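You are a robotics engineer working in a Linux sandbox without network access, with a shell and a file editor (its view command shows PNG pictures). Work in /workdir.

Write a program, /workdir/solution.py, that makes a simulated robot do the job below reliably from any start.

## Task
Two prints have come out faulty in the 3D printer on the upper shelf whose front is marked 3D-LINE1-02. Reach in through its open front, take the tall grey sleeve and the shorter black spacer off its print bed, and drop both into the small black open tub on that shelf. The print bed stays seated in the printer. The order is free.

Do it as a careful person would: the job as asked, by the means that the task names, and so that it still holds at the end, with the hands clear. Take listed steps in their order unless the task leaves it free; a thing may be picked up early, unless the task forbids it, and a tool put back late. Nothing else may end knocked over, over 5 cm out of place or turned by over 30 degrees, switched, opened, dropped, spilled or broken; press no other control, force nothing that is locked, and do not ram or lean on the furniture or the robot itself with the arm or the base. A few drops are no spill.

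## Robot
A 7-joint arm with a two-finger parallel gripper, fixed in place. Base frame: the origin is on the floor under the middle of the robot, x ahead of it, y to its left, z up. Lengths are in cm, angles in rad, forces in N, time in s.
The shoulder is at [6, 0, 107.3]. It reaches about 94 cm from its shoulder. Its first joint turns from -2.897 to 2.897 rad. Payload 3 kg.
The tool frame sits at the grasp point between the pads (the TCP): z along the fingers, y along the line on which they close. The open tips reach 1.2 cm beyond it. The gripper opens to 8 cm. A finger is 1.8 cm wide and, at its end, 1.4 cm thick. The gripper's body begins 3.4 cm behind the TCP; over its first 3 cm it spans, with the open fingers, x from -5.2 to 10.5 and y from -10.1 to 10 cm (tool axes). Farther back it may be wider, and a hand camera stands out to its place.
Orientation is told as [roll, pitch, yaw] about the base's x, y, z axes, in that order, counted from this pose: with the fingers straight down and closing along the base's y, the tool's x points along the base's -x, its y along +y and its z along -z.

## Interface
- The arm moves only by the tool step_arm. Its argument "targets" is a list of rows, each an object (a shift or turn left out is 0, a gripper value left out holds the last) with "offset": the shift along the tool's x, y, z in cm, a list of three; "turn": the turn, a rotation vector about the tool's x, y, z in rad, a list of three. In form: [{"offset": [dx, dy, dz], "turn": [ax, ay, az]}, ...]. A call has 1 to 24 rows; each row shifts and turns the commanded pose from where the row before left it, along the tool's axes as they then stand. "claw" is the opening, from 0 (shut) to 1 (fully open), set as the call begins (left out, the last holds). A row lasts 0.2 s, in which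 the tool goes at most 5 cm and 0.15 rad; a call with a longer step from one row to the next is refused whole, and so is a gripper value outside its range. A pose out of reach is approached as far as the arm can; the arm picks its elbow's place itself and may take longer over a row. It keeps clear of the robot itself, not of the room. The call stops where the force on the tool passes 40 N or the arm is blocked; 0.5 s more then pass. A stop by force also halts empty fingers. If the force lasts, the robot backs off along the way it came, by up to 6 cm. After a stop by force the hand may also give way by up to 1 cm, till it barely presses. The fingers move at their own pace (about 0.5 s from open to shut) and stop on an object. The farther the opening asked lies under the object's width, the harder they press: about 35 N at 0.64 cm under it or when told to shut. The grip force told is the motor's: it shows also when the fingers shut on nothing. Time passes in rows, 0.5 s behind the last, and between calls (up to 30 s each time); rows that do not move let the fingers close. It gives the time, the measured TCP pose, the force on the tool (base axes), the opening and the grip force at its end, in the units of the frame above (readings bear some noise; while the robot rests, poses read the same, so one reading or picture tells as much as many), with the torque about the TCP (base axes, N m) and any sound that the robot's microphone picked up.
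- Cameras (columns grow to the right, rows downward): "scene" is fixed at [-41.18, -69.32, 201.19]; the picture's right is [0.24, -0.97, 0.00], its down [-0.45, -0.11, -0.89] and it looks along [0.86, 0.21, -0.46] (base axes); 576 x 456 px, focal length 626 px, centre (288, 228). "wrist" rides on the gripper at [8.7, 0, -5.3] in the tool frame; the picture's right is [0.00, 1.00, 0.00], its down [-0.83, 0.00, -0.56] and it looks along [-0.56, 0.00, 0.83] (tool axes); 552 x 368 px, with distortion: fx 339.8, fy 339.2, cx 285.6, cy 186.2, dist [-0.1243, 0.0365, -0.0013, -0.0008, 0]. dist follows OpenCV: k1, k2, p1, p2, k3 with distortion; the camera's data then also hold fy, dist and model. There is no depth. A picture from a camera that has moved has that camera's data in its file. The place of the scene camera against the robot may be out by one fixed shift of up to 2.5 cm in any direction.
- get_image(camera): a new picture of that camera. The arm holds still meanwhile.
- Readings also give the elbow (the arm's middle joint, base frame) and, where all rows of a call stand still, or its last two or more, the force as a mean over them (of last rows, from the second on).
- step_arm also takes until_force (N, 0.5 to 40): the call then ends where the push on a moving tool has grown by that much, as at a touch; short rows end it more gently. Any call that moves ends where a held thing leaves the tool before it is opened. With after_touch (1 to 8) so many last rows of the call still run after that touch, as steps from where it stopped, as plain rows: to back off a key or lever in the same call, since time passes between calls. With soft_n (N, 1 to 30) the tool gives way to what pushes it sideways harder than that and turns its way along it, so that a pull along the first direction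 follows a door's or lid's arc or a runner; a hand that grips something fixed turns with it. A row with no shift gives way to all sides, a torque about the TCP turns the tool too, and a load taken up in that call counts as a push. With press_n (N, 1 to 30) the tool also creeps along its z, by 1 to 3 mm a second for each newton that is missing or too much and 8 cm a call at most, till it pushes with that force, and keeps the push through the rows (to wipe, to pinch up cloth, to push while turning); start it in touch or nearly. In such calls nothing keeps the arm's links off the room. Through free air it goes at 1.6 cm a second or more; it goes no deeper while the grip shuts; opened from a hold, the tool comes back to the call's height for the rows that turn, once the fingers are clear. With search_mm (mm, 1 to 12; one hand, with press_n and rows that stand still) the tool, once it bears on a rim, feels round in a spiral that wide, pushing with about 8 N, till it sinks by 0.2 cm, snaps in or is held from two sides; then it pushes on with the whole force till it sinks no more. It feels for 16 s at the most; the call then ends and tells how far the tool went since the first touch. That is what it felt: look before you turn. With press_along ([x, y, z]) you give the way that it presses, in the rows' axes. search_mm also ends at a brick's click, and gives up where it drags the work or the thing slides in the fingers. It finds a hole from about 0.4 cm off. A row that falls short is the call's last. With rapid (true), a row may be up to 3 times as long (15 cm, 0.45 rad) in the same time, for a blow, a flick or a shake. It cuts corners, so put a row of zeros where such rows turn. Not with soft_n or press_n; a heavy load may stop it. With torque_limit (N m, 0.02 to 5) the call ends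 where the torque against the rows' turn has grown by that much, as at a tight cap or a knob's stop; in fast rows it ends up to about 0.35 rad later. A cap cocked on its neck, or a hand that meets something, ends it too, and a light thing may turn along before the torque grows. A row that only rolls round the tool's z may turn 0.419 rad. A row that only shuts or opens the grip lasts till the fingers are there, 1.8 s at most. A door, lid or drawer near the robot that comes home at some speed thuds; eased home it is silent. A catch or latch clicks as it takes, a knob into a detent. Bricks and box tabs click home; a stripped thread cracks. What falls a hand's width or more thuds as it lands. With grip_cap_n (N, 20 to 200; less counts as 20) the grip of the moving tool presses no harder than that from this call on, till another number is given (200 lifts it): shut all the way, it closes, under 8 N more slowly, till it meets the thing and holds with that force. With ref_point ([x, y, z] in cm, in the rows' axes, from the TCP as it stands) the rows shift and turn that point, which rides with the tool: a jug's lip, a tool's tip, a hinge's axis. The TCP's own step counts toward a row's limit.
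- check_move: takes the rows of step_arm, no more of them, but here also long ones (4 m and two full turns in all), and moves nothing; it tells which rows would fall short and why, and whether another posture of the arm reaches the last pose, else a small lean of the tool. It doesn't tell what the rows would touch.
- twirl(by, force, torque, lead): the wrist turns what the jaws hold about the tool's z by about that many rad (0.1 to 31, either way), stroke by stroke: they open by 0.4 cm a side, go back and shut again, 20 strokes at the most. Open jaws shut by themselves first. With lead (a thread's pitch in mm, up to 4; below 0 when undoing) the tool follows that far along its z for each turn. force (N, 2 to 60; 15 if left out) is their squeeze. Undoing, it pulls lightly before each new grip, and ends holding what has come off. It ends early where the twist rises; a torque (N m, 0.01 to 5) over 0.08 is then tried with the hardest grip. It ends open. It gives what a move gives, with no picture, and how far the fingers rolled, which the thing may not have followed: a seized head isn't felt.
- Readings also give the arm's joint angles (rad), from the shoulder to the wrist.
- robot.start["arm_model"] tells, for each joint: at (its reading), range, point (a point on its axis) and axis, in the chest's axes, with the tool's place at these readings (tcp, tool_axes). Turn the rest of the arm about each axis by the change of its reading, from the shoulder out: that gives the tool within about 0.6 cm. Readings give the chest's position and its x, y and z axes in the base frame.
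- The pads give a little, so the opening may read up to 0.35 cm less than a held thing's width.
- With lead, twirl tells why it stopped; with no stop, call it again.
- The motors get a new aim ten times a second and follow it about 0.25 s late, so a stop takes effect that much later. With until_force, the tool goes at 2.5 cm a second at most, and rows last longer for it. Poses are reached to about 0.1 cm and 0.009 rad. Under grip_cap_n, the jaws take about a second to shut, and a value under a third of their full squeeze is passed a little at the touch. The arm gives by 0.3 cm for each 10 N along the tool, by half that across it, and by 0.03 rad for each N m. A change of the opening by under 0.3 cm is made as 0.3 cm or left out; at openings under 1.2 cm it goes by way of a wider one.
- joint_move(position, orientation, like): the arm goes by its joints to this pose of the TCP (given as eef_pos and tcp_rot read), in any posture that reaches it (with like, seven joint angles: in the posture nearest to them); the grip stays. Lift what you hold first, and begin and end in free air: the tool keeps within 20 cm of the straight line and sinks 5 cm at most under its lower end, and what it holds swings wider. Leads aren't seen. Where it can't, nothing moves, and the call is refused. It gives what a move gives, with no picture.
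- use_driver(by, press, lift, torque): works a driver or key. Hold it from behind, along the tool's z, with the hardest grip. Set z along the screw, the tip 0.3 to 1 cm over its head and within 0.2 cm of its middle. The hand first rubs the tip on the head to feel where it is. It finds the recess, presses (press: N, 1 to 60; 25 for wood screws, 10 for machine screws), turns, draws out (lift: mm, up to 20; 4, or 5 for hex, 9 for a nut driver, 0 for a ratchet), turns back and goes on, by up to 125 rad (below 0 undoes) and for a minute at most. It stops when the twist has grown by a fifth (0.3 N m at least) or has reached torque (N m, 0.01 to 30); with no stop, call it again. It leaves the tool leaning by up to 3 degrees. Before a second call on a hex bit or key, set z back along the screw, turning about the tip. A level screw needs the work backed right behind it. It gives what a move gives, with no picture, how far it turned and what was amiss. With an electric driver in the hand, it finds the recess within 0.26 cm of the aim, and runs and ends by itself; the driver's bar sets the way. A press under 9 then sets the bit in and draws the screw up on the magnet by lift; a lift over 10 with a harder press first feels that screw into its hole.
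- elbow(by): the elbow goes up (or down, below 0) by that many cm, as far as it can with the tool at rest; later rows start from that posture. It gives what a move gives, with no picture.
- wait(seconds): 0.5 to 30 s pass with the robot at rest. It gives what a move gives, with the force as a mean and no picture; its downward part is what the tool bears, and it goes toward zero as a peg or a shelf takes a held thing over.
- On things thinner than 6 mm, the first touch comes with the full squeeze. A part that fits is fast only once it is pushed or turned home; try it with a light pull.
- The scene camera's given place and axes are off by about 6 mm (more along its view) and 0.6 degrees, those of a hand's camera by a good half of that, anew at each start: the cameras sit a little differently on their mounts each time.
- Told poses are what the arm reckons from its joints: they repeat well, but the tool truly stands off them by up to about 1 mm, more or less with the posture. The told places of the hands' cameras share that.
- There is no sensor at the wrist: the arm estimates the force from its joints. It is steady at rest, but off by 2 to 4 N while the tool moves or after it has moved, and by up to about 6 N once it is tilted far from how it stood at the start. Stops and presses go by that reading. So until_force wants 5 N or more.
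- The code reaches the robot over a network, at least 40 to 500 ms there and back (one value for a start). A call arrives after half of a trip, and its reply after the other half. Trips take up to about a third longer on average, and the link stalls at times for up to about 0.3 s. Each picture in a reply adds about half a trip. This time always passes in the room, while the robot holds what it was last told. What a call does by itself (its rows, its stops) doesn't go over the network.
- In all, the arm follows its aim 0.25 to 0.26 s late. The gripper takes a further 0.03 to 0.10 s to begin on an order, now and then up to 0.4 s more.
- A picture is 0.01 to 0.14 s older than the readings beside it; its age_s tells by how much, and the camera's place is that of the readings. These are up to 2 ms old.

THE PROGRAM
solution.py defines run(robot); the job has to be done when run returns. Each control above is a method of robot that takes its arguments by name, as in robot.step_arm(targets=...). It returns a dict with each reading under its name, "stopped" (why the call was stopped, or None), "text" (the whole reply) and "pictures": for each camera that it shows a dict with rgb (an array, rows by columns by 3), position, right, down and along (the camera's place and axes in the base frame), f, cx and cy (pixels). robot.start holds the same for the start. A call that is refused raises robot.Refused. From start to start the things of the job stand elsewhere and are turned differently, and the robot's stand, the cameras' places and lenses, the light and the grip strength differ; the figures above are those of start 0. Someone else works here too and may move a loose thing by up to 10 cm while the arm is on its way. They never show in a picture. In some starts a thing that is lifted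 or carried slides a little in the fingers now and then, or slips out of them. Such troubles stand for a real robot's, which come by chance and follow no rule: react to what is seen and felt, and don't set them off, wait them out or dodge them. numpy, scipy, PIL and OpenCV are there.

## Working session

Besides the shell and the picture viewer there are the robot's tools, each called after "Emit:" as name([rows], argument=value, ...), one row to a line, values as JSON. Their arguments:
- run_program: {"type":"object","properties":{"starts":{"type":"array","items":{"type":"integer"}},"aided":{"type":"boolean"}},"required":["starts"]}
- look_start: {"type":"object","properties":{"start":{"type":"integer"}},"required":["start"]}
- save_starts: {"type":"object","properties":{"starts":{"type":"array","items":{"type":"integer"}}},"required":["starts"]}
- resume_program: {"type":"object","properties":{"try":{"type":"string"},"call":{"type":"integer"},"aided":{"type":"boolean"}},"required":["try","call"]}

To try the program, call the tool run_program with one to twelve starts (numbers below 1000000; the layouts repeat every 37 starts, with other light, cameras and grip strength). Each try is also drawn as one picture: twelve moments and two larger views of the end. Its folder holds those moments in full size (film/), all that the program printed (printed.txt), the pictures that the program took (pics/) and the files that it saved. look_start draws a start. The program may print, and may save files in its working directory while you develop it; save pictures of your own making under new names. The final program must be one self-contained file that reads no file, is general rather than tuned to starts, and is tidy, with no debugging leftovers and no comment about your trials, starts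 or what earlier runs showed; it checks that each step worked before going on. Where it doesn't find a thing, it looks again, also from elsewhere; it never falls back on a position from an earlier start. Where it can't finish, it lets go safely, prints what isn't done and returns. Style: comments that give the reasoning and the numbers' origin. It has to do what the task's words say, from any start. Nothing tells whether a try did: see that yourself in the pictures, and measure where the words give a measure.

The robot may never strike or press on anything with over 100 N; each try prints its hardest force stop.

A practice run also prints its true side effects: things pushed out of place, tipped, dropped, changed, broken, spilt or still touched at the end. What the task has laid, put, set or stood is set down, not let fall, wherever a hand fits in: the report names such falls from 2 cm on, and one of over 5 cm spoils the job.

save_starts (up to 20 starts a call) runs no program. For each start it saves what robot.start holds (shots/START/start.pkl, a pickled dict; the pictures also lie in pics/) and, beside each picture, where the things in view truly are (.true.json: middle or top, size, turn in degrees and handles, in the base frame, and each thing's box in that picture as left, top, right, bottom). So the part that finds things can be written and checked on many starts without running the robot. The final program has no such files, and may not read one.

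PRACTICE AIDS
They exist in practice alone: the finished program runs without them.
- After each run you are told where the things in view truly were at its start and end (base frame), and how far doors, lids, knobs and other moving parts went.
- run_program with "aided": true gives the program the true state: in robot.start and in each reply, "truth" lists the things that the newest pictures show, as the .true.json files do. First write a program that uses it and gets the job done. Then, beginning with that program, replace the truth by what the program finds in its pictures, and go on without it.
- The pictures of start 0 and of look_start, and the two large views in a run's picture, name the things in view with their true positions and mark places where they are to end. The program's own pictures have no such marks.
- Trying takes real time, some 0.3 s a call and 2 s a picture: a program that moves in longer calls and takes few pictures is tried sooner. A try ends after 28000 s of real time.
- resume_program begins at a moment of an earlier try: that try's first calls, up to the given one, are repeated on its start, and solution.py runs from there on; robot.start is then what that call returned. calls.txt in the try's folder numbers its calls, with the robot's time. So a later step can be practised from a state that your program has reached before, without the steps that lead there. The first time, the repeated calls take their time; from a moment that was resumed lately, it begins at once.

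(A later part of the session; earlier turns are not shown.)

Emit:
run_program(starts=[37,38,39,40,41,42,43,44,45,46,47,48], aided=true)

```text
start 37: the program ran to its end; ended at 102 s after 52 calls; force stops 0; side effects: none; picture: runs/011_start37/film.png
truly, at the start (base frame, cm): printed sleeve middle [47.4, -54.4, 151.7], turned -135.0 degrees; purge tub middle [18.2, -79.1, 142.8], turned 44.0 degrees; printed spacer middle [53.4, -47.7, 150.5], turned -135.0 degrees
truly, at the end (base frame, cm): printed sleeve middle [17.4, -80.2, 142.5], turned 170.0 degrees; purge tub middle [18.2, -79.6, 142.8], turned 48.0 degrees; printed spacer middle [17.8, -77.3, 141.5], turned 175.0 degrees; upper right printer start key middle [25.9, -59.0, 141.7], slid to -0.0 (shut 0.0, open 0.2); snap hook middle [-2.4, -71.1, 130.9], turned -135.0 degrees; print bed middle [51.5, -56.6, 148.1], turned -135.0 degrees; upper right printer middle [51.5, -56.6, 157.2], turned -135.0 degrees; upper right printer bed lift middle [54.1, -59.2, 146.6], slid to -0.0 (shut -0.2, open 16.9); upper right printer top lid middle [50.7, -55.8, 175.2], turned to -0.0 degrees (shut 0.0, open 100.0)
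truly, parts that move: upper right printer top lid turns from 0 (shut) to 100 (open) degrees: -0 at the start, -0 to -0 on the way, -0 at the end; upper right printer bed lift slides from -2 (shut) to 169 (open) mm: -0 at the start, -0 to -0 on the way, -0 at the end; upper right printer start key slides from 0 (shut) to 2 (open) mm: -0 at the start, -0 to -0 on the way, -0 at the end; upper right printer bed-down key slides from 0 (shut) to 2 (open) mm: -0 at the start, -0 to -0 on the way, -0 at the end
grip grey sleeve 0.9705485292831149
grip black spacer 0.9943932323090869
grey sleeve width 2.29 37.8 41.0
     held lifted [-0.63 -0.03  0.35] tilt 0
release [ -9.  -38.9 150.4] least 0.08 margin 1.13 [  0.3   1.  146.5]
     held pre [-0.68  0.06  0.41] tilt 6
     held rel [-0.65 -0.02  0.3 ] tilt 6
   MOVED dropped printed sleeve [ -8.95 -38.95 149.6 ] -> [ -5.98 -40.79 142.8 ] tilt 33 t 56.3
   MOVED dropped purge tub [ -7.68 -39.51   0.  ] -> [ -7.4  -39.94 142.8 ] tilt 0 t 56.3
grip black spacer 1.0672876268244302
black spacer width 1.79 38.3 78.6
     held lifted [-1.03  0.01  0.58] tilt 0
release [ -8.3 -38.4 150.6] least 0.17 margin 0.58 [  1.1   0.9 147.5]
     held pre [-1.02  0.04  0.51] tilt 10
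     held rel [-0.97 -0.08  0.53] tilt 10
   MOVED dropped printed sleeve [ -5.98 -40.79 142.8 ] -> [ -7.47 -40.86 142.5 ] tilt 0 t 94.9
   MOVED dropped printed spacer [ -8.32 -38.59 149.5 ] -> [ -9.24 -38.52 141.5 ] tilt 10 t 94.9

start 38: the program ran to its end; ended at 106 s after 50 calls; force stops 0; side effects: none; picture: runs/011_start38/film.png
truly, at the start (base frame, cm): printed sleeve middle [47.4, -40.3, 151.7], turned -135.0 degrees; purge tub middle [19.7, -63.3, 142.8], turned -72.0 degrees; printed spacer middle [53.4, -33.6, 150.5], turned -135.0 degrees
truly, at the end (base frame, cm): printed sleeve middle [22.0, -63.6, 142.5], turned -163.0 degrees; purge tub middle [20.1, -63.2, 142.8], turned -72.0 degrees; printed spacer middle [19.0, -63.1, 141.3], turned 173.0 degrees; upper right printer start key middle [25.9, -44.8, 141.7], slid to -0.0 (shut 0.0, open 0.2); snap hook middle [-2.4, -57.0, 130.9], turned -135.0 degrees; print bed middle [51.5, -42.5, 148.1], turned -135.0 degrees; upper right printer middle [51.5, -42.5, 157.2], turned -135.0 degrees; upper right printer bed lift middle [54.1, -45.1, 146.6], slid to -0.0 (shut -0.2, open 16.9); upper right printer top lid middle [50.7, -41.6, 175.2], turned to -0.0 degrees (shut 0.0, open 100.0)
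truly, parts that move: upper right printer start key slides from 0 (shut) to 2 (open) mm: -0 at the start, -0 to -0 on the way, -0 at the end; upper right printer bed lift slides from -2 (shut) to 169 (open) mm: -0 at the start, -0 to -0 on the way, -0 at the end; upper right printer top lid turns from 0 (shut) to 100 (open) degrees: -0 at the start, -0 to -0 on the way, -0 at the end; upper right printer bed-down key slides from 0 (shut) to 2 (open) mm: -0 at the start, -0 to -0 on the way, -0 at the end; upper right printer power switch turns from -11 (shut) to 11 (open) degrees: 11 at the start, 11 to 11 on the way, 11 at the end
grip grey sleeve 0.9894905861329535
grip black spacer 0.9972088332475415
grey sleeve width 2.31 20.7 39.9
     held lifted [-0.58 -0.04  0.28] tilt 0
release [ -7.5 -36.5 147.9] least 0.23 margin 1.35 [ -0.1   1.3 144. ]
     held pre [-0.55 -0.01  0.33] tilt 7
     held rel [-0.6   0.05  0.35] tilt 7
   MOVED dropped printed sleeve [ -7.47 -36.47 147.2 ] -> [ -6.06 -35.91 142.5 ] tilt 0 t 56.9
   MOVED dropped purge tub [ -7.82 -37.25   0.  ] -> [ -7.61 -36.9  142.8 ] tilt 0 t 56.9
grip black spacer 1.0581009127744643
black spacer width 1.82 21.3 81.1
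     held lifted [-0.93  0.07  0.4 ] tilt 0
release [ -8.8 -38.4 148.9] least 0.55 margin 1.36 [ -0.3  -1.4 145.9]
     held pre [-0.92  0.05  0.4 ] tilt 7
     held rel [-0.92 -0.07  0.35] tilt 7
   MOVED dropped printed spacer [ -8.81 -38.24 148.  ] -> [ -8.46 -37.6  141.3 ] tilt 0 t 98.1

start 39: the program ran to its end; ended at 108 s after 55 calls; force stops 0; side effects: none; picture: runs/011_start39/film.png
truly, at the start (base frame, cm): printed sleeve middle [54.4, -40.3, 151.7], turned -135.0 degrees; purge tub middle [25.2, -63.8, 142.8], turned -40.0 degrees; printed spacer middle [60.5, -33.6, 150.5], turned -135.0 degrees
truly, at the end (base frame, cm): printed sleeve middle [26.1, -61.5, 142.5], turned -173.0 degrees; purge tub middle [25.2, -63.6, 142.8], turned -39.0 degrees; printed spacer middle [24.3, -64.6, 141.3], turned 155.0 degrees; upper right printer start key middle [32.9, -44.8, 141.7], slid to -0.0 (shut 0.0, open 0.2); print bed middle [58.6, -42.5, 148.1], turned -135.0 degrees; upper right printer middle [58.6, -42.5, 157.2], turned -135.0 degrees; upper right printer bed lift middle [61.2, -45.1, 146.6], slid to -0.0 (shut -0.2, open 16.9); upper right printer top lid middle [57.8, -41.6, 175.2], turned to -0.0 degrees (shut 0.0, open 100.0)
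truly, parts that move: upper right printer bed lift slides from -2 (shut) to 169 (open) mm: -0 at the start, -0 to -0 on the way, -0 at the end; upper right printer top lid turns from 0 (shut) to 100 (open) degrees: -0 at the start, -0 to -0 on the way, -0 at the end; upper right printer start key slides from 0 (shut) to 2 (open) mm: -0 at the start, -0 to -0 on the way, -0 at the end; upper right printer power switch turns from -11 (shut) to 11 (open) degrees: 11 at the start, 11 to 11 on the way, 11 at the end; upper right printer bed-down key slides from 0 (shut) to 2 (open) mm: -0 at the start, -0 to -0 on the way, -0 at the end
grip grey sleeve 1.1461500572383785
grip black spacer 0.9836416360533555
grey sleeve width 2.31 27.2 37.6
     held lifted [-0.64 -0.01  0.35] tilt 0
release [ -8.6 -37.2 148.9] least 0.32 margin 1.28 [ -0.1   1.5 145. ]
     held pre [-0.69  0.02  0.33] tilt 2
     held rel [-0.7  -0.1   0.35] tilt 2
   MOVED dropped printed sleeve [ -8.67 -37.25 148.1 ] -> [ -9.66 -36.26 142.5 ] tilt 0 t 53.8
grip black spacer 1.0218768020385658
   MOVED ready printed spacer [ -4.92   7.65 150.5 ] -> [ -2.24  12.6  150.5 ] tilt 0 t 69.5
   MOVED bed printed spacer [ -2.24  12.6  150.5 ] -> [ -1.95  13.17 150.5 ] tilt 0 t 72.5
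grip black spacer -0.22091878695219397
black spacer width 1.81 26.8 83.4
     held lifted [-1.02  0.    0.37] tilt 0
release [ -8.4 -40.2 150.2] least 0.64 margin 1.62 [  0.   -1.4 147.1]
     held pre [-1.05 -0.08  0.4 ] tilt 7
     held rel [-1.05 -0.06  0.39] tilt 7
   MOVED dropped printed spacer [ -8.46 -40.01 149.  ] -> [ -8.6  -39.87 141.3 ] tilt 0 t 100.3

start 40: the program ran to its end; ended at 109 s after 51 calls; force stops 0; side effects: none; picture: runs/011_start40/film.png
truly, at the start (base frame, cm): printed sleeve middle [58.0, 50.9, 151.7], turned -45.0 degrees; purge tub middle [73.9, 18.2, 142.8], turned -81.0 degrees; printed spacer middle [51.3, 56.9, 150.5], turned -45.0 degrees; upper right printer bed-down key middle [65.9, 26.0, 141.7], slid to -0.0 (shut 0.0, open 0.2); upper right printer start key middle [62.5, 29.4, 141.7], slid to -0.0 (shut 0.0, open 0.2)
truly, at the end (base frame, cm): printed sleeve middle [72.1, 18.0, 142.5], turned -92.0 degrees; purge tub middle [73.9, 17.9, 142.8], turned -82.0 degrees; printed spacer middle [75.0, 18.7, 141.5], turned -89.0 degrees; upper right printer bed-down key middle [65.9, 26.0, 141.7], slid to -0.0 (shut 0.0, open 0.2); upper right printer start key middle [62.5, 29.4, 141.7], slid to -0.0 (shut 0.0, open 0.2); snap hook middle [74.6, 1.2, 130.9], turned -45.0 degrees; print bed middle [60.2, 55.1, 148.1], turned -45.0 degrees; upper right printer middle [60.2, 55.1, 157.2], turned -45.0 degrees; upper right printer bed lift middle [62.7, 57.7, 146.6], slid to -0.0 (shut -0.2, open 16.9); upper right printer top lid middle [59.3, 54.2, 175.2], turned to -0.0 degrees (shut 0.0, open 100.0)
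truly, parts that move: upper right printer bed-down key slides from 0 (shut) to 2 (open) mm: -0 at the start, -0 to -0 on the way, -0 at the end; upper right printer start key slides from 0 (shut) to 2 (open) mm: -0 at the start, -0 to -0 on the way, -0 at the end; upper right printer power switch turns from -11 (shut) to 11 (open) degrees: 11 at the start, 11 to 11 on the way, 11 at the end; upper right printer top lid turns from 0 (shut) to 100 (open) degrees: -0 at the start, -0 to -0 on the way, -0 at the end; upper right printer bed lift slides from -2 (shut) to 169 (open) mm: -0 at the start, -0 to -0 on the way, -0 at the end
grip grey sleeve 0.9852932765152367
grip black spacer 0.9918496702191562
grey sleeve width 2.31 29.1 42.3
     held lifted [-0.59  0.09  0.28] tilt 0
release [-17.3 -35.  148. ] least 0.35 margin 1.38 [  0.   -1.3 144.1]
     held pre [-0.55  0.07  0.28] tilt 1
     held rel [-0.62  0.07  0.3 ] tilt 1
   MOVED dropped printed sleeve [-17.37 -35.06 147.3 ] -> [-17.37 -35.06 142.5 ] tilt 0 t 60.0
   MOVED dropped purge tub [-16.38 -35.77   0.  ] -> [-16.66 -36.05 142.8 ] tilt 0 t 60.0
grip black spacer 1.0631538012938158
black spacer width 1.8 28.4 82.3
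     held lifted [-0.98  0.11  0.44] tilt 1
release [-15.3 -37.7 149.1] least 0.57 margin 1.40 [  0.2   1.6 146. ]
     held pre [-0.95  0.15  0.54] tilt 9
     held rel [-0.86  0.11  0.47] tilt 9
   MOVED dropped printed sleeve [-17.37 -35.06 142.5 ] -> [-17.79 -34.63 142.5 ] tilt 0 t 100.5
   MOVED dropped printed spacer [-15.39 -37.6  148.  ] -> [-15.25 -36.19 141.5 ] tilt 10 t 100.5

start 41: the program ran to its end; ended at 111 s after 50 calls; force stops 0; side effects: none; picture: runs/011_start41/film.png
truly, at the start (base frame, cm): printed sleeve middle [47.0, -20.0, 151.7], turned -90.0 degrees; purge tub middle [35.5, -57.5, 142.8], turned -30.0 degrees; printed spacer middle [46.5, -11.0, 150.5], turned -90.0 degrees; upper right printer start key middle [35.0, -38.4, 141.7], slid to -0.0 (shut 0.0, open 0.2); upper right printer bed-down key middle [35.0, -43.2, 141.7], slid to -0.0 (shut 0.0, open 0.2); upper right printer power switch middle [34.7, 5.2, 142.0], turned to 11.0 degrees (shut -11.0, open 11.0); print bed middle [51.5, -18.6, 148.1], turned -90.0 degrees; upper right printer bed lift middle [55.1, -18.6, 146.6], slid to -0.0 (shut -0.2, open 16.9); upper right printer middle [51.5, -18.6, 157.2], turned -90.0 degrees
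truly, at the end (base frame, cm): printed sleeve middle [37.6, -54.4, 142.5], turned -145.0 degrees; purge tub middle [36.1, -56.4, 142.8], turned -30.0 degrees; printed spacer middle [35.1, -55.8, 141.3], turned -167.0 degrees; print bed middle [51.5, -18.6, 148.1], turned -90.0 degrees; upper right printer middle [51.5, -18.6, 157.2], turned -90.0 degrees; upper right printer bed lift middle [55.1, -18.6, 146.6], slid to -0.0 (shut -0.2, open 16.9); upper right printer top lid middle [50.3, -18.6, 175.2], turned to -0.0 degrees (shut 0.0, open 100.0)
truly, parts that move: upper right printer start key slides from 0 (shut) to 2 (open) mm: -0 at the start, -0 to -0 on the way, -0 at the end; upper right printer bed-down key slides from 0 (shut) to 2 (open) mm: -0 at the start, -0 to -0 on the way, -0 at the end; upper right printer power switch turns from -11 (shut) to 11 (open) degrees: 11 at the start, 11 to 11 on the way, 11 at the end; upper right printer bed lift slides from -2 (shut) to 169 (open) mm: -0 at the start, -0 to -0 on the way, -0 at the end; upper right printer top lid turns from 0 (shut) to 100 (open) degrees: -0 at the start, -0 to -0 on the way, -0 at the end
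grip grey sleeve 0.9041905439661873
grip black spacer 1.0468529998529859
grey sleeve width 2.3 34.0 42.6
     held lifted [-0.66 -0.1   0.29] tilt 0
release [-15.7 -38.1 148.2] least 0.39 margin 1.30 [ -0.1   1.2 144.3]
     held pre [-0.57 -0.03  0.34] tilt 5
     held rel [-0.58  0.02  0.34] tilt 5
   MOVED dropped printed sleeve [-15.5 -38.1 147.5] -> [-13.9 -35.8 142.5] tilt 0 t 60.0
   MOVED dropped purge tub [-16.  -38.9   0. ] -> [-15.4 -37.8 142.8] tilt 0 t 60.0
grip black spacer 1.0468530042240205
black spacer width 1.78 34.3 83.8
     held lifted [-0.95  0.02  0.51] tilt 0
release [-16.5 -39.4 149. ] least 0.82 margin 1.31 [ -0.3  -1.6 146. ]
     held pre [-0.97 -0.06  0.55] tilt 9
     held rel [-0.92  0.04  0.48] tilt 9
   MOVED dropped printed spacer [-16.4 -39.3 147.9] -> [-16.4 -37.2 141.3] tilt 0 t 101.7

start 42: the program ran to its end; ended at 105 s after 51 calls; force stops 0; side effects: none; picture: runs/011_start42/film.png
truly, at the start (base frame, cm): printed sleeve middle [57.0, 10.0, 151.7], turned -90.0 degrees; purge tub middle [54.0, -27.5, 142.8], turned -112.0 degrees; printed spacer middle [56.5, 19.0, 150.5], turned -90.0 degrees; upper right printer power switch middle [44.7, 35.2, 142.0], turned to 11.0 degrees (shut -11.0, open 11.0); printed spacer middle [42.0, 48.0, 140.9], turned -90.0 degrees; print bed middle [61.5, 11.4, 148.1], turned -90.0 degrees
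truly, at the end (base frame, cm): printed sleeve middle [54.0, -25.8, 142.5], turned -113.0 degrees; purge tub middle [54.4, -27.0, 142.8], turned -115.0 degrees; printed spacer middle [51.1, -27.0, 146.5], turned -128.0 degrees; snap hook middle [33.6, -37.0, 130.9], turned -90.0 degrees; print bed middle [61.5, 11.4, 148.1], turned -90.0 degrees; upper right printer middle [61.5, 11.4, 157.2], turned -90.0 degrees; upper right printer bed lift middle [65.1, 11.4, 146.6], slid to -0.0 (shut -0.2, open 16.9); upper right printer top lid middle [60.3, 11.4, 175.2], turned to -0.0 degrees (shut 0.0, open 100.0)
truly, parts that move: upper right printer power switch turns from -11 (shut) to 11 (open) degrees: 11 at the start, 11 to 11 on the way, 11 at the end; upper right printer top lid turns from 0 (shut) to 100 (open) degrees: -0 at the start, -0 to -0 on the way, -0 at the end; upper right printer bed lift slides from -2 (shut) to 169 (open) mm: -0 at the start, -0 to -0 on the way, -0 at the end; upper right printer start key slides from 0 (shut) to 2 (open) mm: -0 at the start, -0 to -0 on the way, -0 at the end; upper right printer bed-down key slides from 0 (shut) to 2 (open) mm: -0 at the start, -0 to -0 on the way, -0 at the end
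grip grey sleeve 1.1461227733365207
grip black spacer 0.9750688811064976
grey sleeve width 2.27 39.3 41.9
     held lifted [-0.59 -0.    0.31] tilt 0
release [ -9.2 -38.8 149. ] least 0.34 margin 1.29 [  0.   -1.3 145.2]
     held pre [-1.04 -0.01  0.42] tilt 8
     held rel [-1.   -0.05  0.42] tilt 9
   MOVED dropped printed sleeve [ -9.  -38.6 147.8] -> [ -7.5 -37.2 142.5] tilt 0 t 57.2
   MOVED dropped purge tub [ -7.5 -38.9   0. ] -> [ -7.1 -38.4 142.8] tilt 0 t 57.2
grip black spacer 1.0285184059974581
black spacer width 1.76 40.2 80.2
     held lifted [-0.87 -0.07  0.47] tilt 0
release [ -8.5 -37.5 148.7] least 0.44 margin 1.21 [ -0.4  -1.7 145.7]
     held pre [-0.91  0.01  0.51] tilt 3
     held rel [-0.84 -0.03  0.52] tilt 3
   MOVED dropped printed spacer [ -8.4 -37.4 147.8] -> [-10.1 -37.5 146.9] tilt 49 t 96.3
   MOVED after printed spacer [-10.1 -37.5 146.9] -> [-10.4 -38.4 146.5] tilt 47 t 101.9

start 43: the program ran to its end; ended at 117 s after 52 calls; force stops 0; side effects: none; picture: runs/011_start43/film.png
truly, at the start (base frame, cm): printed sleeve middle [62.0, -5.0, 151.7], turned -90.0 degrees; purge tub middle [57.0, -40.1, 142.8], turned 72.0 degrees; printed spacer middle [61.5, 4.0, 150.5], turned -90.0 degrees; upper right printer start key middle [50.0, -23.4, 141.7], slid to -0.0 (shut 0.0, open 0.2); upper right printer bed-down key middle [50.0, -28.2, 141.7], slid to -0.0 (shut 0.0, open 0.2); upper right printer power switch middle [49.7, 20.2, 142.0], turned to 11.0 degrees (shut -11.0, open 11.0); print bed middle [66.5, -3.6, 148.1], turned -90.0 degrees; upper right printer bed lift middle [70.1, -3.6, 146.6], slid to -0.0 (shut -0.2, open 16.9); upper right printer middle [66.5, -3.6, 157.2], turned -90.0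 degrees; printed spacer middle [47.0, 33.0, 140.9], turned -90.0 degrees
truly, at the end (base frame, cm): printed sleeve middle [54.6, -39.5, 142.5], turned -136.0 degrees; purge tub middle [56.8, -40.1, 142.8], turned 72.0 degrees; printed spacer middle [57.3, -40.4, 141.5], turned -127.0 degrees; upper right printer bed-down key middle [50.0, -28.2, 141.7], slid to -0.0 (shut 0.0, open 0.2); print bed middle [66.5, -3.6, 148.1], turned -90.0 degrees; upper right printer middle [66.5, -3.6, 157.2], turned -90.0 degrees; upper right printer bed lift middle [70.1, -3.6, 146.6], slid to -0.0 (shut -0.2, open 16.9); upper right printer top lid middle [65.3, -3.6, 175.2], turned to -0.0 degrees (shut 0.0, open 100.0)
truly, parts that move: upper right printer start key slides from 0 (shut) to 2 (open) mm: -0 at the start, -0 to -0 on the way, -0 at the end; upper right printer bed-down key slides from 0 (shut) to 2 (open) mm: -0 at the start, -0 to -0 on the way, -0 at the end; upper right printer power switch turns from -11 (shut) to 11 (open) degrees: 11 at the start, 11 to 11 on the way, 11 at the end; upper right printer bed lift slides from -2 (shut) to 169 (open) mm: -0 at the start, -0 to -0 on the way, -0 at the end; upper right printer top lid turns from 0 (shut) to 100 (open) degrees: -0 at the start, -0 to -0 on the way, -0 at the end
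grip grey sleeve 0.9760691681239091
grip black spacer 0.9949823059225864
grey sleeve width 2.3 36.6 46.3
     held lifted [-0.6   0.13  0.31] tilt 0
release [-10.7 -36.3 147.8] least 0.13 margin 1.31 [ -0.1   1.4 143.9]
     held pre [-0.55  0.13  0.31] tilt 3
     held rel [-0.57  0.08  0.34] tilt 3
   MOVED dropped printed sleeve [-10.8 -36.3 147.3] -> [-11.8 -35.9 142.5] tilt 0 t 64.4
   MOVED dropped purge tub [ -9.5 -36.5   0. ] -> [ -9.7 -36.5 142.8] tilt 0 t 64.4
grip black spacer 1.0676909818285873
black spacer width 1.78 36.6 89.5
     held lifted [-1.04  0.13  0.53] tilt 0
release [ -8.  -37.1 149.7] least 0.58 margin 1.55 [  0.   -1.5 146.5]
     held pre [-1.08  0.1   0.45] tilt 5
     held rel [-1.11  0.06  0.51] tilt 5
   MOVED dropped printed spacer [ -8.3 -37.1 148.5] -> [ -9.2 -36.8 141.5] tilt 10 t 108.1

start 44: the program ran to its end; ended at 103 s after 52 calls; force stops 0; side effects: none; picture: runs/011_start44/film.png
truly, at the start (base frame, cm): printed sleeve middle [33.2, -54.4, 151.7], turned -135.0 degrees; purge tub middle [0.1, -73.6, 142.8], turned 24.0 degrees; printed spacer middle [39.2, -47.7, 150.5], turned -135.0 degrees; printed spacer middle [49.5, -17.0, 140.9], turned -135.0 degrees; upper right printer power switch middle [42.3, -27.9, 142.0], turned to 11.0 degrees (shut -11.0, open 11.0)
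truly, at the end (base frame, cm): printed sleeve middle [-0.1, -70.3, 142.5], turned 178.0 degrees; purge tub middle [0.2, -72.7, 142.8], turned 21.0 degrees; printed spacer middle [1.7, -73.3, 141.3], turned 159.0 degrees; print bed middle [37.4, -56.6, 148.1], turned -135.0 degrees; upper right printer middle [37.4, -56.6, 157.2], turned -135.0 degrees; upper right printer bed lift middle [40.0, -59.2, 146.6], slid to 0.0 (shut -0.2, open 16.9); upper right printer top lid middle [36.6, -55.8, 175.2], turned to -0.0 degrees (shut 0.0, open 100.0)
truly, parts that move: upper right printer power switch turns from -11 (shut) to 11 (open) degrees: 11 at the start, 11 to 11 on the way, 11 at the end; upper right dry box latch turns from 0 (shut) to 80 (open) degrees: 0 at the start, 0 to 0 on the way, 0 at the end; upper right printer top lid turns from 0 (shut) to 100 (open) degrees: -0 at the start, -0 to -0 on the way, -0 at the end; upper right printer bed lift slides from -2 (shut) to 169 (open) mm: -0 at the start, -0 to -0 on the way, 0 at the end; upper right printer start key slides from 0 (shut) to 2 (open) mm: -0 at the start, -0 to -0 on the way, -0 at the end; upper right printer bed-down key slides from 0 (shut) to 2 (open) mm: -0 at the start, -0 to -0 on the way, -0 at the end
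grip grey sleeve 0.9385017504268245
grip black spacer 1.0571480795862256
grey sleeve width 2.3 37.0 41.0
     held lifted [-0.62  0.15  0.43] tilt 0
release [-15.6 -37.8 148.4] least 0.16 margin 1.20 [  0.2   1.6 144.5]
     held pre [-0.6   0.05  0.54] tilt 4
     held rel [-0.58  0.07  0.45] tilt 5
   MOVED dropped printed sleeve [-15.6  -37.96 147.6 ] -> [-16.8  -36.19 142.5 ] tilt 0 t 57.3
   MOVED dropped purge tub [-14.33 -38.38   0.  ] -> [-14.89 -37.67 142.8 ] tilt 0 t 57.3
grip black spacer 1.0571480921531984
black spacer width 1.77 37.3 77.8
     held lifted [-0.96  0.05  0.49] tilt 0
release [-13.6 -38.5 149.2] least 0.30 margin 1.51 [  0.1  -1.5 146.1]
     held pre [-0.93  0.07  0.61] tilt 6
     held rel [-0.94  0.07  0.61] tilt 6
   MOVED dropped printed spacer [-13.62 -38.52 148.  ] -> [-13.41 -37.04 141.3 ] tilt 0 t 95.1

start 45: the program ran to its end; ended at 122 s after 51 calls; force stops 0; side effects: none; picture: runs/011_start45/film.png
truly, at the start (base frame, cm): printed sleeve middle [47.0, -10.0, 151.7], turned -90.0 degrees; purge tub middle [38.8, -47.1, 142.8], turned -46.0 degrees; printed spacer middle [46.5, -1.0, 150.5], turned -90.0 degrees; lower right printer top lid middle [53.0, 2.1, 91.0], turned to -0.0 degrees (shut 0.0, open 100.0); lower right printer middle [54.2, 2.1, 73.0], turned -90.0 degrees; upper right printer power switch middle [34.7, 15.2, 142.0], turned to 11.0 degrees (shut -11.0, open 11.0)
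truly, at the end (base frame, cm): printed sleeve middle [39.1, -46.1, 142.5], turned 137.0 degrees; purge tub middle [38.0, -47.7, 142.8], turned -50.0 degrees; printed spacer middle [37.1, -48.2, 141.5], turned -156.0 degrees; upper right printer start key middle [35.0, -28.4, 141.7], slid to -0.0 (shut 0.0, open 0.2); print bed middle [51.5, -8.6, 148.1], turned -90.0 degrees; upper right printer middle [51.5, -8.6, 157.2], turned -90.0 degrees; upper right printer bed lift middle [55.1, -8.6, 146.6], slid to 0.0 (shut -0.2, open 16.9); upper right printer top lid middle [50.3, -8.6, 175.2], turned to -0.0 degrees (shut 0.0, open 100.0)
truly, parts that move: lower right printer top lid turns from 0 (shut) to 100 (open) degrees: -0 at the start, -0 to -0 on the way, -0 at the end; upper right printer power switch turns from -11 (shut) to 11 (open) degrees: 11 at the start, 11 to 11 on the way, 11 at the end; upper right printer bed-down key slides from 0 (shut) to 2 (open) mm: -0 at the start, -0 to -0 on the way, -0 at the end; upper right printer start key slides from 0 (shut) to 2 (open) mm: -0 at the start, -0 to -0 on the way, -0 at the end; upper right printer top lid turns from 0 (shut) to 100 (open) degrees: -0 at the start, -0 to -0 on the way, -0 at the end; upper right printer bed lift slides from -2 (shut) to 169 (open) mm: -0 at the start, -0 to -0 on the way, 0 at the end
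grip grey sleeve 0.9541930145924378
grip black spacer 0.9931775695392588
grey sleeve width 2.3 36.1 49.0
     held lifted [-0.6   0.04  0.33] tilt 1
release [-12.5 -38.2 147.7] least 0.37 margin 1.21 [ -0.2   1.2 143.9]
     held pre [-0.62 -0.05  0.29] tilt 11
     held rel [-0.62 -0.01  0.37] tilt 12
   MOVED dropped printed sleeve [-12.3 -38.  147. ] -> [-11.8 -36.8 142.5] tilt 0 t 67.0
grip black spacer 1.0691763988292509
black spacer width 1.81 36.1 93.7
     held lifted [-0.92 -0.02  0.51] tilt 0
release [-14.3 -39.9 148.3] least 0.14 margin 1.31 [ -0.3  -1.5 145.2]
     held pre [-0.97 -0.06  0.52] tilt 12
     held rel [-0.99 -0.02  0.47] tilt 12
   MOVED dropped printed sleeve [-11.8 -36.8 142.5] -> [-12.4 -37.5 142.5] tilt 0 t 111.9
   MOVED dropped purge tub [-12.7 -38.5   0. ] -> [-13.5 -39.1 142.8] tilt 0 t 111.9
   MOVED dropped printed spacer [-14.2 -39.6 147.2] -> [-14.4 -39.6 141.5] tilt 10 t 111.9

start 46: the program ran to its end; ended at 102 s after 52 calls; force stops 0; side effects: none; picture: runs/011_start46/film.png
truly, at the start (base frame, cm): printed sleeve middle [47.4, -54.4, 151.7], turned -135.0 degrees; purge tub middle [16.7, -73.5, 142.8], turned -138.0 degrees; printed spacer middle [53.4, -47.7, 150.5], turned -135.0 degrees; printed spacer middle [63.6, -17.0, 140.9], turned -135.0 degrees; upper right printer power switch middle [56.5, -27.9, 142.0], turned to 11.0 degrees (shut -11.0, open 11.0); upper right dry box latch middle [80.2, -6.5, 165.0], turned to 0.0 degrees (shut 0.0, open 80.0)
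truly, at the end (base frame, cm): printed sleeve middle [16.6, -71.1, 142.5], turned 140.0 degrees; purge tub middle [17.3, -72.9, 142.8], turned -137.0 degrees; printed spacer middle [17.0, -74.3, 141.3], turned -165.0 degrees; upper right printer bed-down key middle [22.5, -62.4, 141.7], slid to -0.0 (shut 0.0, open 0.2); upper right printer start key middle [25.9, -59.0, 141.7], slid to -0.0 (shut 0.0, open 0.2); print bed middle [51.5, -56.6, 148.1], turned -135.0 degrees; upper right printer middle [51.5, -56.6, 157.2], turned -135.0 degrees; upper right printer bed lift middle [54.1, -59.2, 146.6], slid to -0.0 (shut -0.2, open 16.9); upper right printer top lid middle [50.7, -55.8, 175.2], turned to -0.0 degrees (shut 0.0, open 100.0)
truly, parts that move: upper right printer power switch turns from -11 (shut) to 11 (open) degrees: 11 at the start, 11 to 11 on the way, 11 at the end; upper right dry box latch turns from 0 (shut) to 80 (open) degrees: 0 at the start, 0 to 0 on the way, 0 at the end; upper right printer top lid turns from 0 (shut) to 100 (open) degrees: -0 at the start, -0 to -0 on the way, -0 at the end; upper right printer bed lift slides from -2 (shut) to 169 (open) mm: -0 at the start, -0 to -0 on the way, -0 at the end; upper right printer start key slides from 0 (shut) to 2 (open) mm: -0 at the start, -0 to -0 on the way, -0 at the end; upper right printer bed-down key slides from 0 (shut) to 2 (open) mm: -0 at the start, -0 to -0 on the way, -0 at the end
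grip grey sleeve 0.9705460137813062
grip black spacer 0.9944380581161021
grey sleeve width 2.31 25.8 39.6
     held lifted [-0.6  -0.08  0.31] tilt 0
release [-14.  -36.6 148.5] least 0.45 margin 1.22 [ -0.2  -1.4 144.6]
     held pre [-0.58 -0.06  0.3 ] tilt 4
     held rel [-0.57 -0.    0.28] tilt 4
   MOVED dropped printed sleeve [-14.05 -36.54 147.8 ] -> [-14.61 -35.13 142.5 ] tilt 0 t 57.2
   MOVED dropped purge tub [-12.7  -36.61   0.  ] -> [-12.91 -36.12 142.8 ] tilt 0 t 57.2
grip black spacer 1.067285633336754
black spacer width 1.8 26.1 78.6
     held lifted [-1.03 -0.06  0.47] tilt 1
release [-11.4 -36.3 148.8] least 0.29 margin 1.38 [ -0.3   1.6 145.7]
     held pre [-1.06 -0.06  0.48] tilt 5
     held rel [-1.05 -0.02  0.48] tilt 5
   MOVED dropped printed sleeve [-14.61 -35.13 142.5 ] -> [-14.47 -34.99 142.5 ] tilt 0 t 94.3
   MOVED dropped purge tub [-12.91 -36.12   0.  ] -> [-12.7  -35.77 142.8 ] tilt 0 t 94.3
   MOVED dropped printed spacer [-11.29 -36.19 147.6 ] -> [-11.92 -36.97 141.3 ] tilt 0 t 94.3

start 47: the program ran to its end; ended at 121 s after 51 calls; force stops 0; side effects: none; picture: runs/011_start47/film.png
truly, at the start (base frame, cm): printed sleeve middle [40.3, 40.3, 151.7], turned -45.0 degrees; purge tub middle [60.4, 8.6, 142.8], turned 39.0 degrees; printed spacer middle [33.6, 46.3, 150.5], turned -45.0 degrees; upper right printer bed-down key middle [48.2, 15.4, 141.7], slid to -0.0 (shut 0.0, open 0.2); upper right printer start key middle [44.8, 18.8, 141.7], slid to -0.0 (shut 0.0, open 0.2)
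truly, at the end (base frame, cm): printed sleeve middle [58.0, 10.9, 142.5], turned -114.0 degrees; purge tub middle [59.7, 9.4, 142.8], turned 39.0 degrees; printed spacer middle [60.1, 8.6, 141.3], turned -121.0 degrees; upper right printer bed-down key middle [48.2, 15.4, 141.7], slid to -0.0 (shut 0.0, open 0.2); upper right printer start key middle [44.8, 18.8, 141.7], slid to -0.0 (shut 0.0, open 0.2); print bed middle [42.5, 44.5, 148.1], turned -45.0 degrees; upper right printer middle [42.5, 44.5, 157.2], turned -45.0 degrees; upper right printer bed lift middle [45.1, 47.0, 146.6], slid to -0.0 (shut -0.2, open 16.9); upper right printer top lid middle [41.6, 43.6, 175.2], turned to -0.0 degrees (shut 0.0, open 100.0)
truly, parts that move: upper right printer bed-down key slides from 0 (shut) to 2 (open) mm: -0 at the start, -0 to -0 on the way, -0 at the end; upper right printer start key slides from 0 (shut) to 2 (open) mm: -0 at the start, -0 to -0 on the way, -0 at the end; upper right printer power switch turns from -11 (shut) to 11 (open) degrees: 11 at the start, 11 to 11 on the way, 11 at the end; upper right printer bed lift slides from -2 (shut) to 169 (open) mm: -0 at the start, -0 to -0 on the way, -0 at the end; upper right printer top lid turns from 0 (shut) to 100 (open) degrees: -0 at the start, -0 to -0 on the way, -0 at the end
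grip grey sleeve 1.0605360519529408
grip black spacer 0.9903347248487535
grey sleeve width 2.29 44.0 45.1
     held lifted [-0.66  0.03  0.29] tilt 0
release [-12.7 -36.9 148.4] least 0.43 margin 1.23 [ -0.2   1.6 144.6]
     held pre [-0.62  0.07  0.35] tilt 7
     held rel [-0.58 -0.01  0.32] tilt 7
   MOVED dropped printed sleeve [-12.7 -36.9 147.8] -> [-12.77 -34.7  142.5 ] tilt 0 t 63.5
   MOVED dropped purge tub [-12.7  -38.03   0.  ] -> [-12.7  -37.04 142.8 ] tilt 0 t 63.5
grip black spacer 1.047632137731653
black spacer width 1.76 44.1 90.3
     held lifted [-1.07 -0.04  0.55] tilt 0
release [-12.9 -38.9 149. ] least 0.18 margin 1.59 [ -0.   -1.5 145.9]
     held pre [-1.07 -0.02  0.63] tilt 7
     held rel [-1.04  0.01  0.48] tilt 7
   MOVED dropped printed spacer [-12.84 -38.74 147.9 ] -> [-12.91 -37.82 141.3 ] tilt 0 t 110.2

start 48: the program ran to its end; ended at 102 s after 45 calls; force stops 0; side effects: print is still touched; picture: runs/011_start48/film.png
truly, at the start (base frame, cm): printed sleeve middle [54.4, 33.2, 151.7], turned -45.0 degrees; purge tub middle [74.8, -0.1, 142.8], turned -27.0 degrees; printed spacer middle [47.7, 39.2, 150.5], turned -45.0 degrees; upper right printer start key middle [59.0, 11.7, 141.7], slid to -0.0 (shut 0.0, open 0.2); upper right printer bed-down key middle [62.4, 8.3, 141.7], slid to -0.0 (shut 0.0, open 0.2); snap hook middle [71.1, -16.5, 130.9], turned -45.0 degrees
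truly, at the end (base frame, cm): printed sleeve middle [74.4, 0.6, 142.5], turned -118.0 degrees; purge tub middle [75.0, 0.3, 142.8], turned -26.0 degrees; printed spacer middle [75.8, 1.4, 148.0], turned -118.0 degrees; upper right printer bed-down key middle [62.4, 8.3, 141.7], slid to -0.0 (shut 0.0, open 0.2); snap hook middle [71.1, -16.5, 130.9], turned -45.0 degrees; print bed middle [56.6, 37.4, 148.1], turned -45.0 degrees; upper right printer bed lift middle [59.2, 40.0, 146.6], slid to -0.0 (shut -0.2, open 16.9); upper right printer middle [56.6, 37.4, 157.2], turned -45.0 degrees
truly, parts that move: upper right printer start key slides from 0 (shut) to 2 (open) mm: -0 at the start, -0 to -0 on the way, -0 at the end; upper right printer bed-down key slides from 0 (shut) to 2 (open) mm: -0 at the start, -0 to -0 on the way, -0 at the end; upper right printer bed lift slides from -2 (shut) to 169 (open) mm: -0 at the start, -0 to -0 on the way, -0 at the end; upper right printer power switch turns from -11 (shut) to 11 (open) degrees: 11 at the start, 11 to 11 on the way, 11 at the end; upper right printer top lid turns from 0 (shut) to 100 (open) degrees: -0 at the start, -0 to -0 on the way, -0 at the end
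grip grey sleeve 0.9582428237818077
grip black spacer 0.9979389608117375
grey sleeve width 2.27 44.8 43.5
     held lifted [-0.67  0.07  0.38] tilt 1
release [-14.9 -40.1 149.3] least 0.42 margin 1.23 [ -0.2  -0.8 145.5]
     held pre [-0.61 -0.02  0.32] tilt 12
     held rel [-0.57  0.04  0.39] tilt 11
   MOVED dropped printed sleeve [-14.82 -40.01 148.7 ] -> [-13.27 -38.74 142.5 ] tilt 0 t 60.3
   MOVED dropped purge tub [-13.62 -39.37   0.  ] -> [-13.2  -39.23 142.8 ] tilt 0 t 60.3
grip black spacer 1.066977462888458
black spacer width 1.78 45.4 82.9
     held lifted [-0.97  0.08  0.52] tilt 0
release [-12.1 -39.2 148.3] least 0.21 margin 1.33 [ -0.3   1.7 145.3]
     held pre [-0.98 -0.05  0.62] tilt 19
TROUBLE the move ended early (stopped in row 10: the force on the tool changed by as much as was asked; the commanded pose now lies on the row's line, as far along as the tool got) clock: 98.2 | eef_pos: [75.83, 1.04, 149.02] | tcp_rot: [-0.407, 0.854, 2.34] | force: [2.6, 2.5, 2.9] | torque: [-0.27, 0.56, -0.01] | grip_width: 1.78 | finger_force: 44.9 | joint angles: [0.651, 0.216, -0.712, 1.134, -0.12, 0.953, -2.487] | elbow: [19.5, 3.49, 136.81] | joints allow a turn about the tool's z of: [4.887, -1.047] | chest position: [0.02, 0.01, 107.31] | chest axes: [[1.0, 0.0, -0.0001], [0.0, 1.0, 0.0], [0.0001, 0.0, 1.0]] | stopped in row 10: the force on the tool changed by as much as was asked; the commanded pose now lies on the row's line, as far along as the tool got [-12.09 -39.29 149.02]
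   MOVED trouble printed spacer [-14.89 -33.71 151.1 ] -> [-11.85 -39.02 148.  ] tilt 19 t 98.2
```

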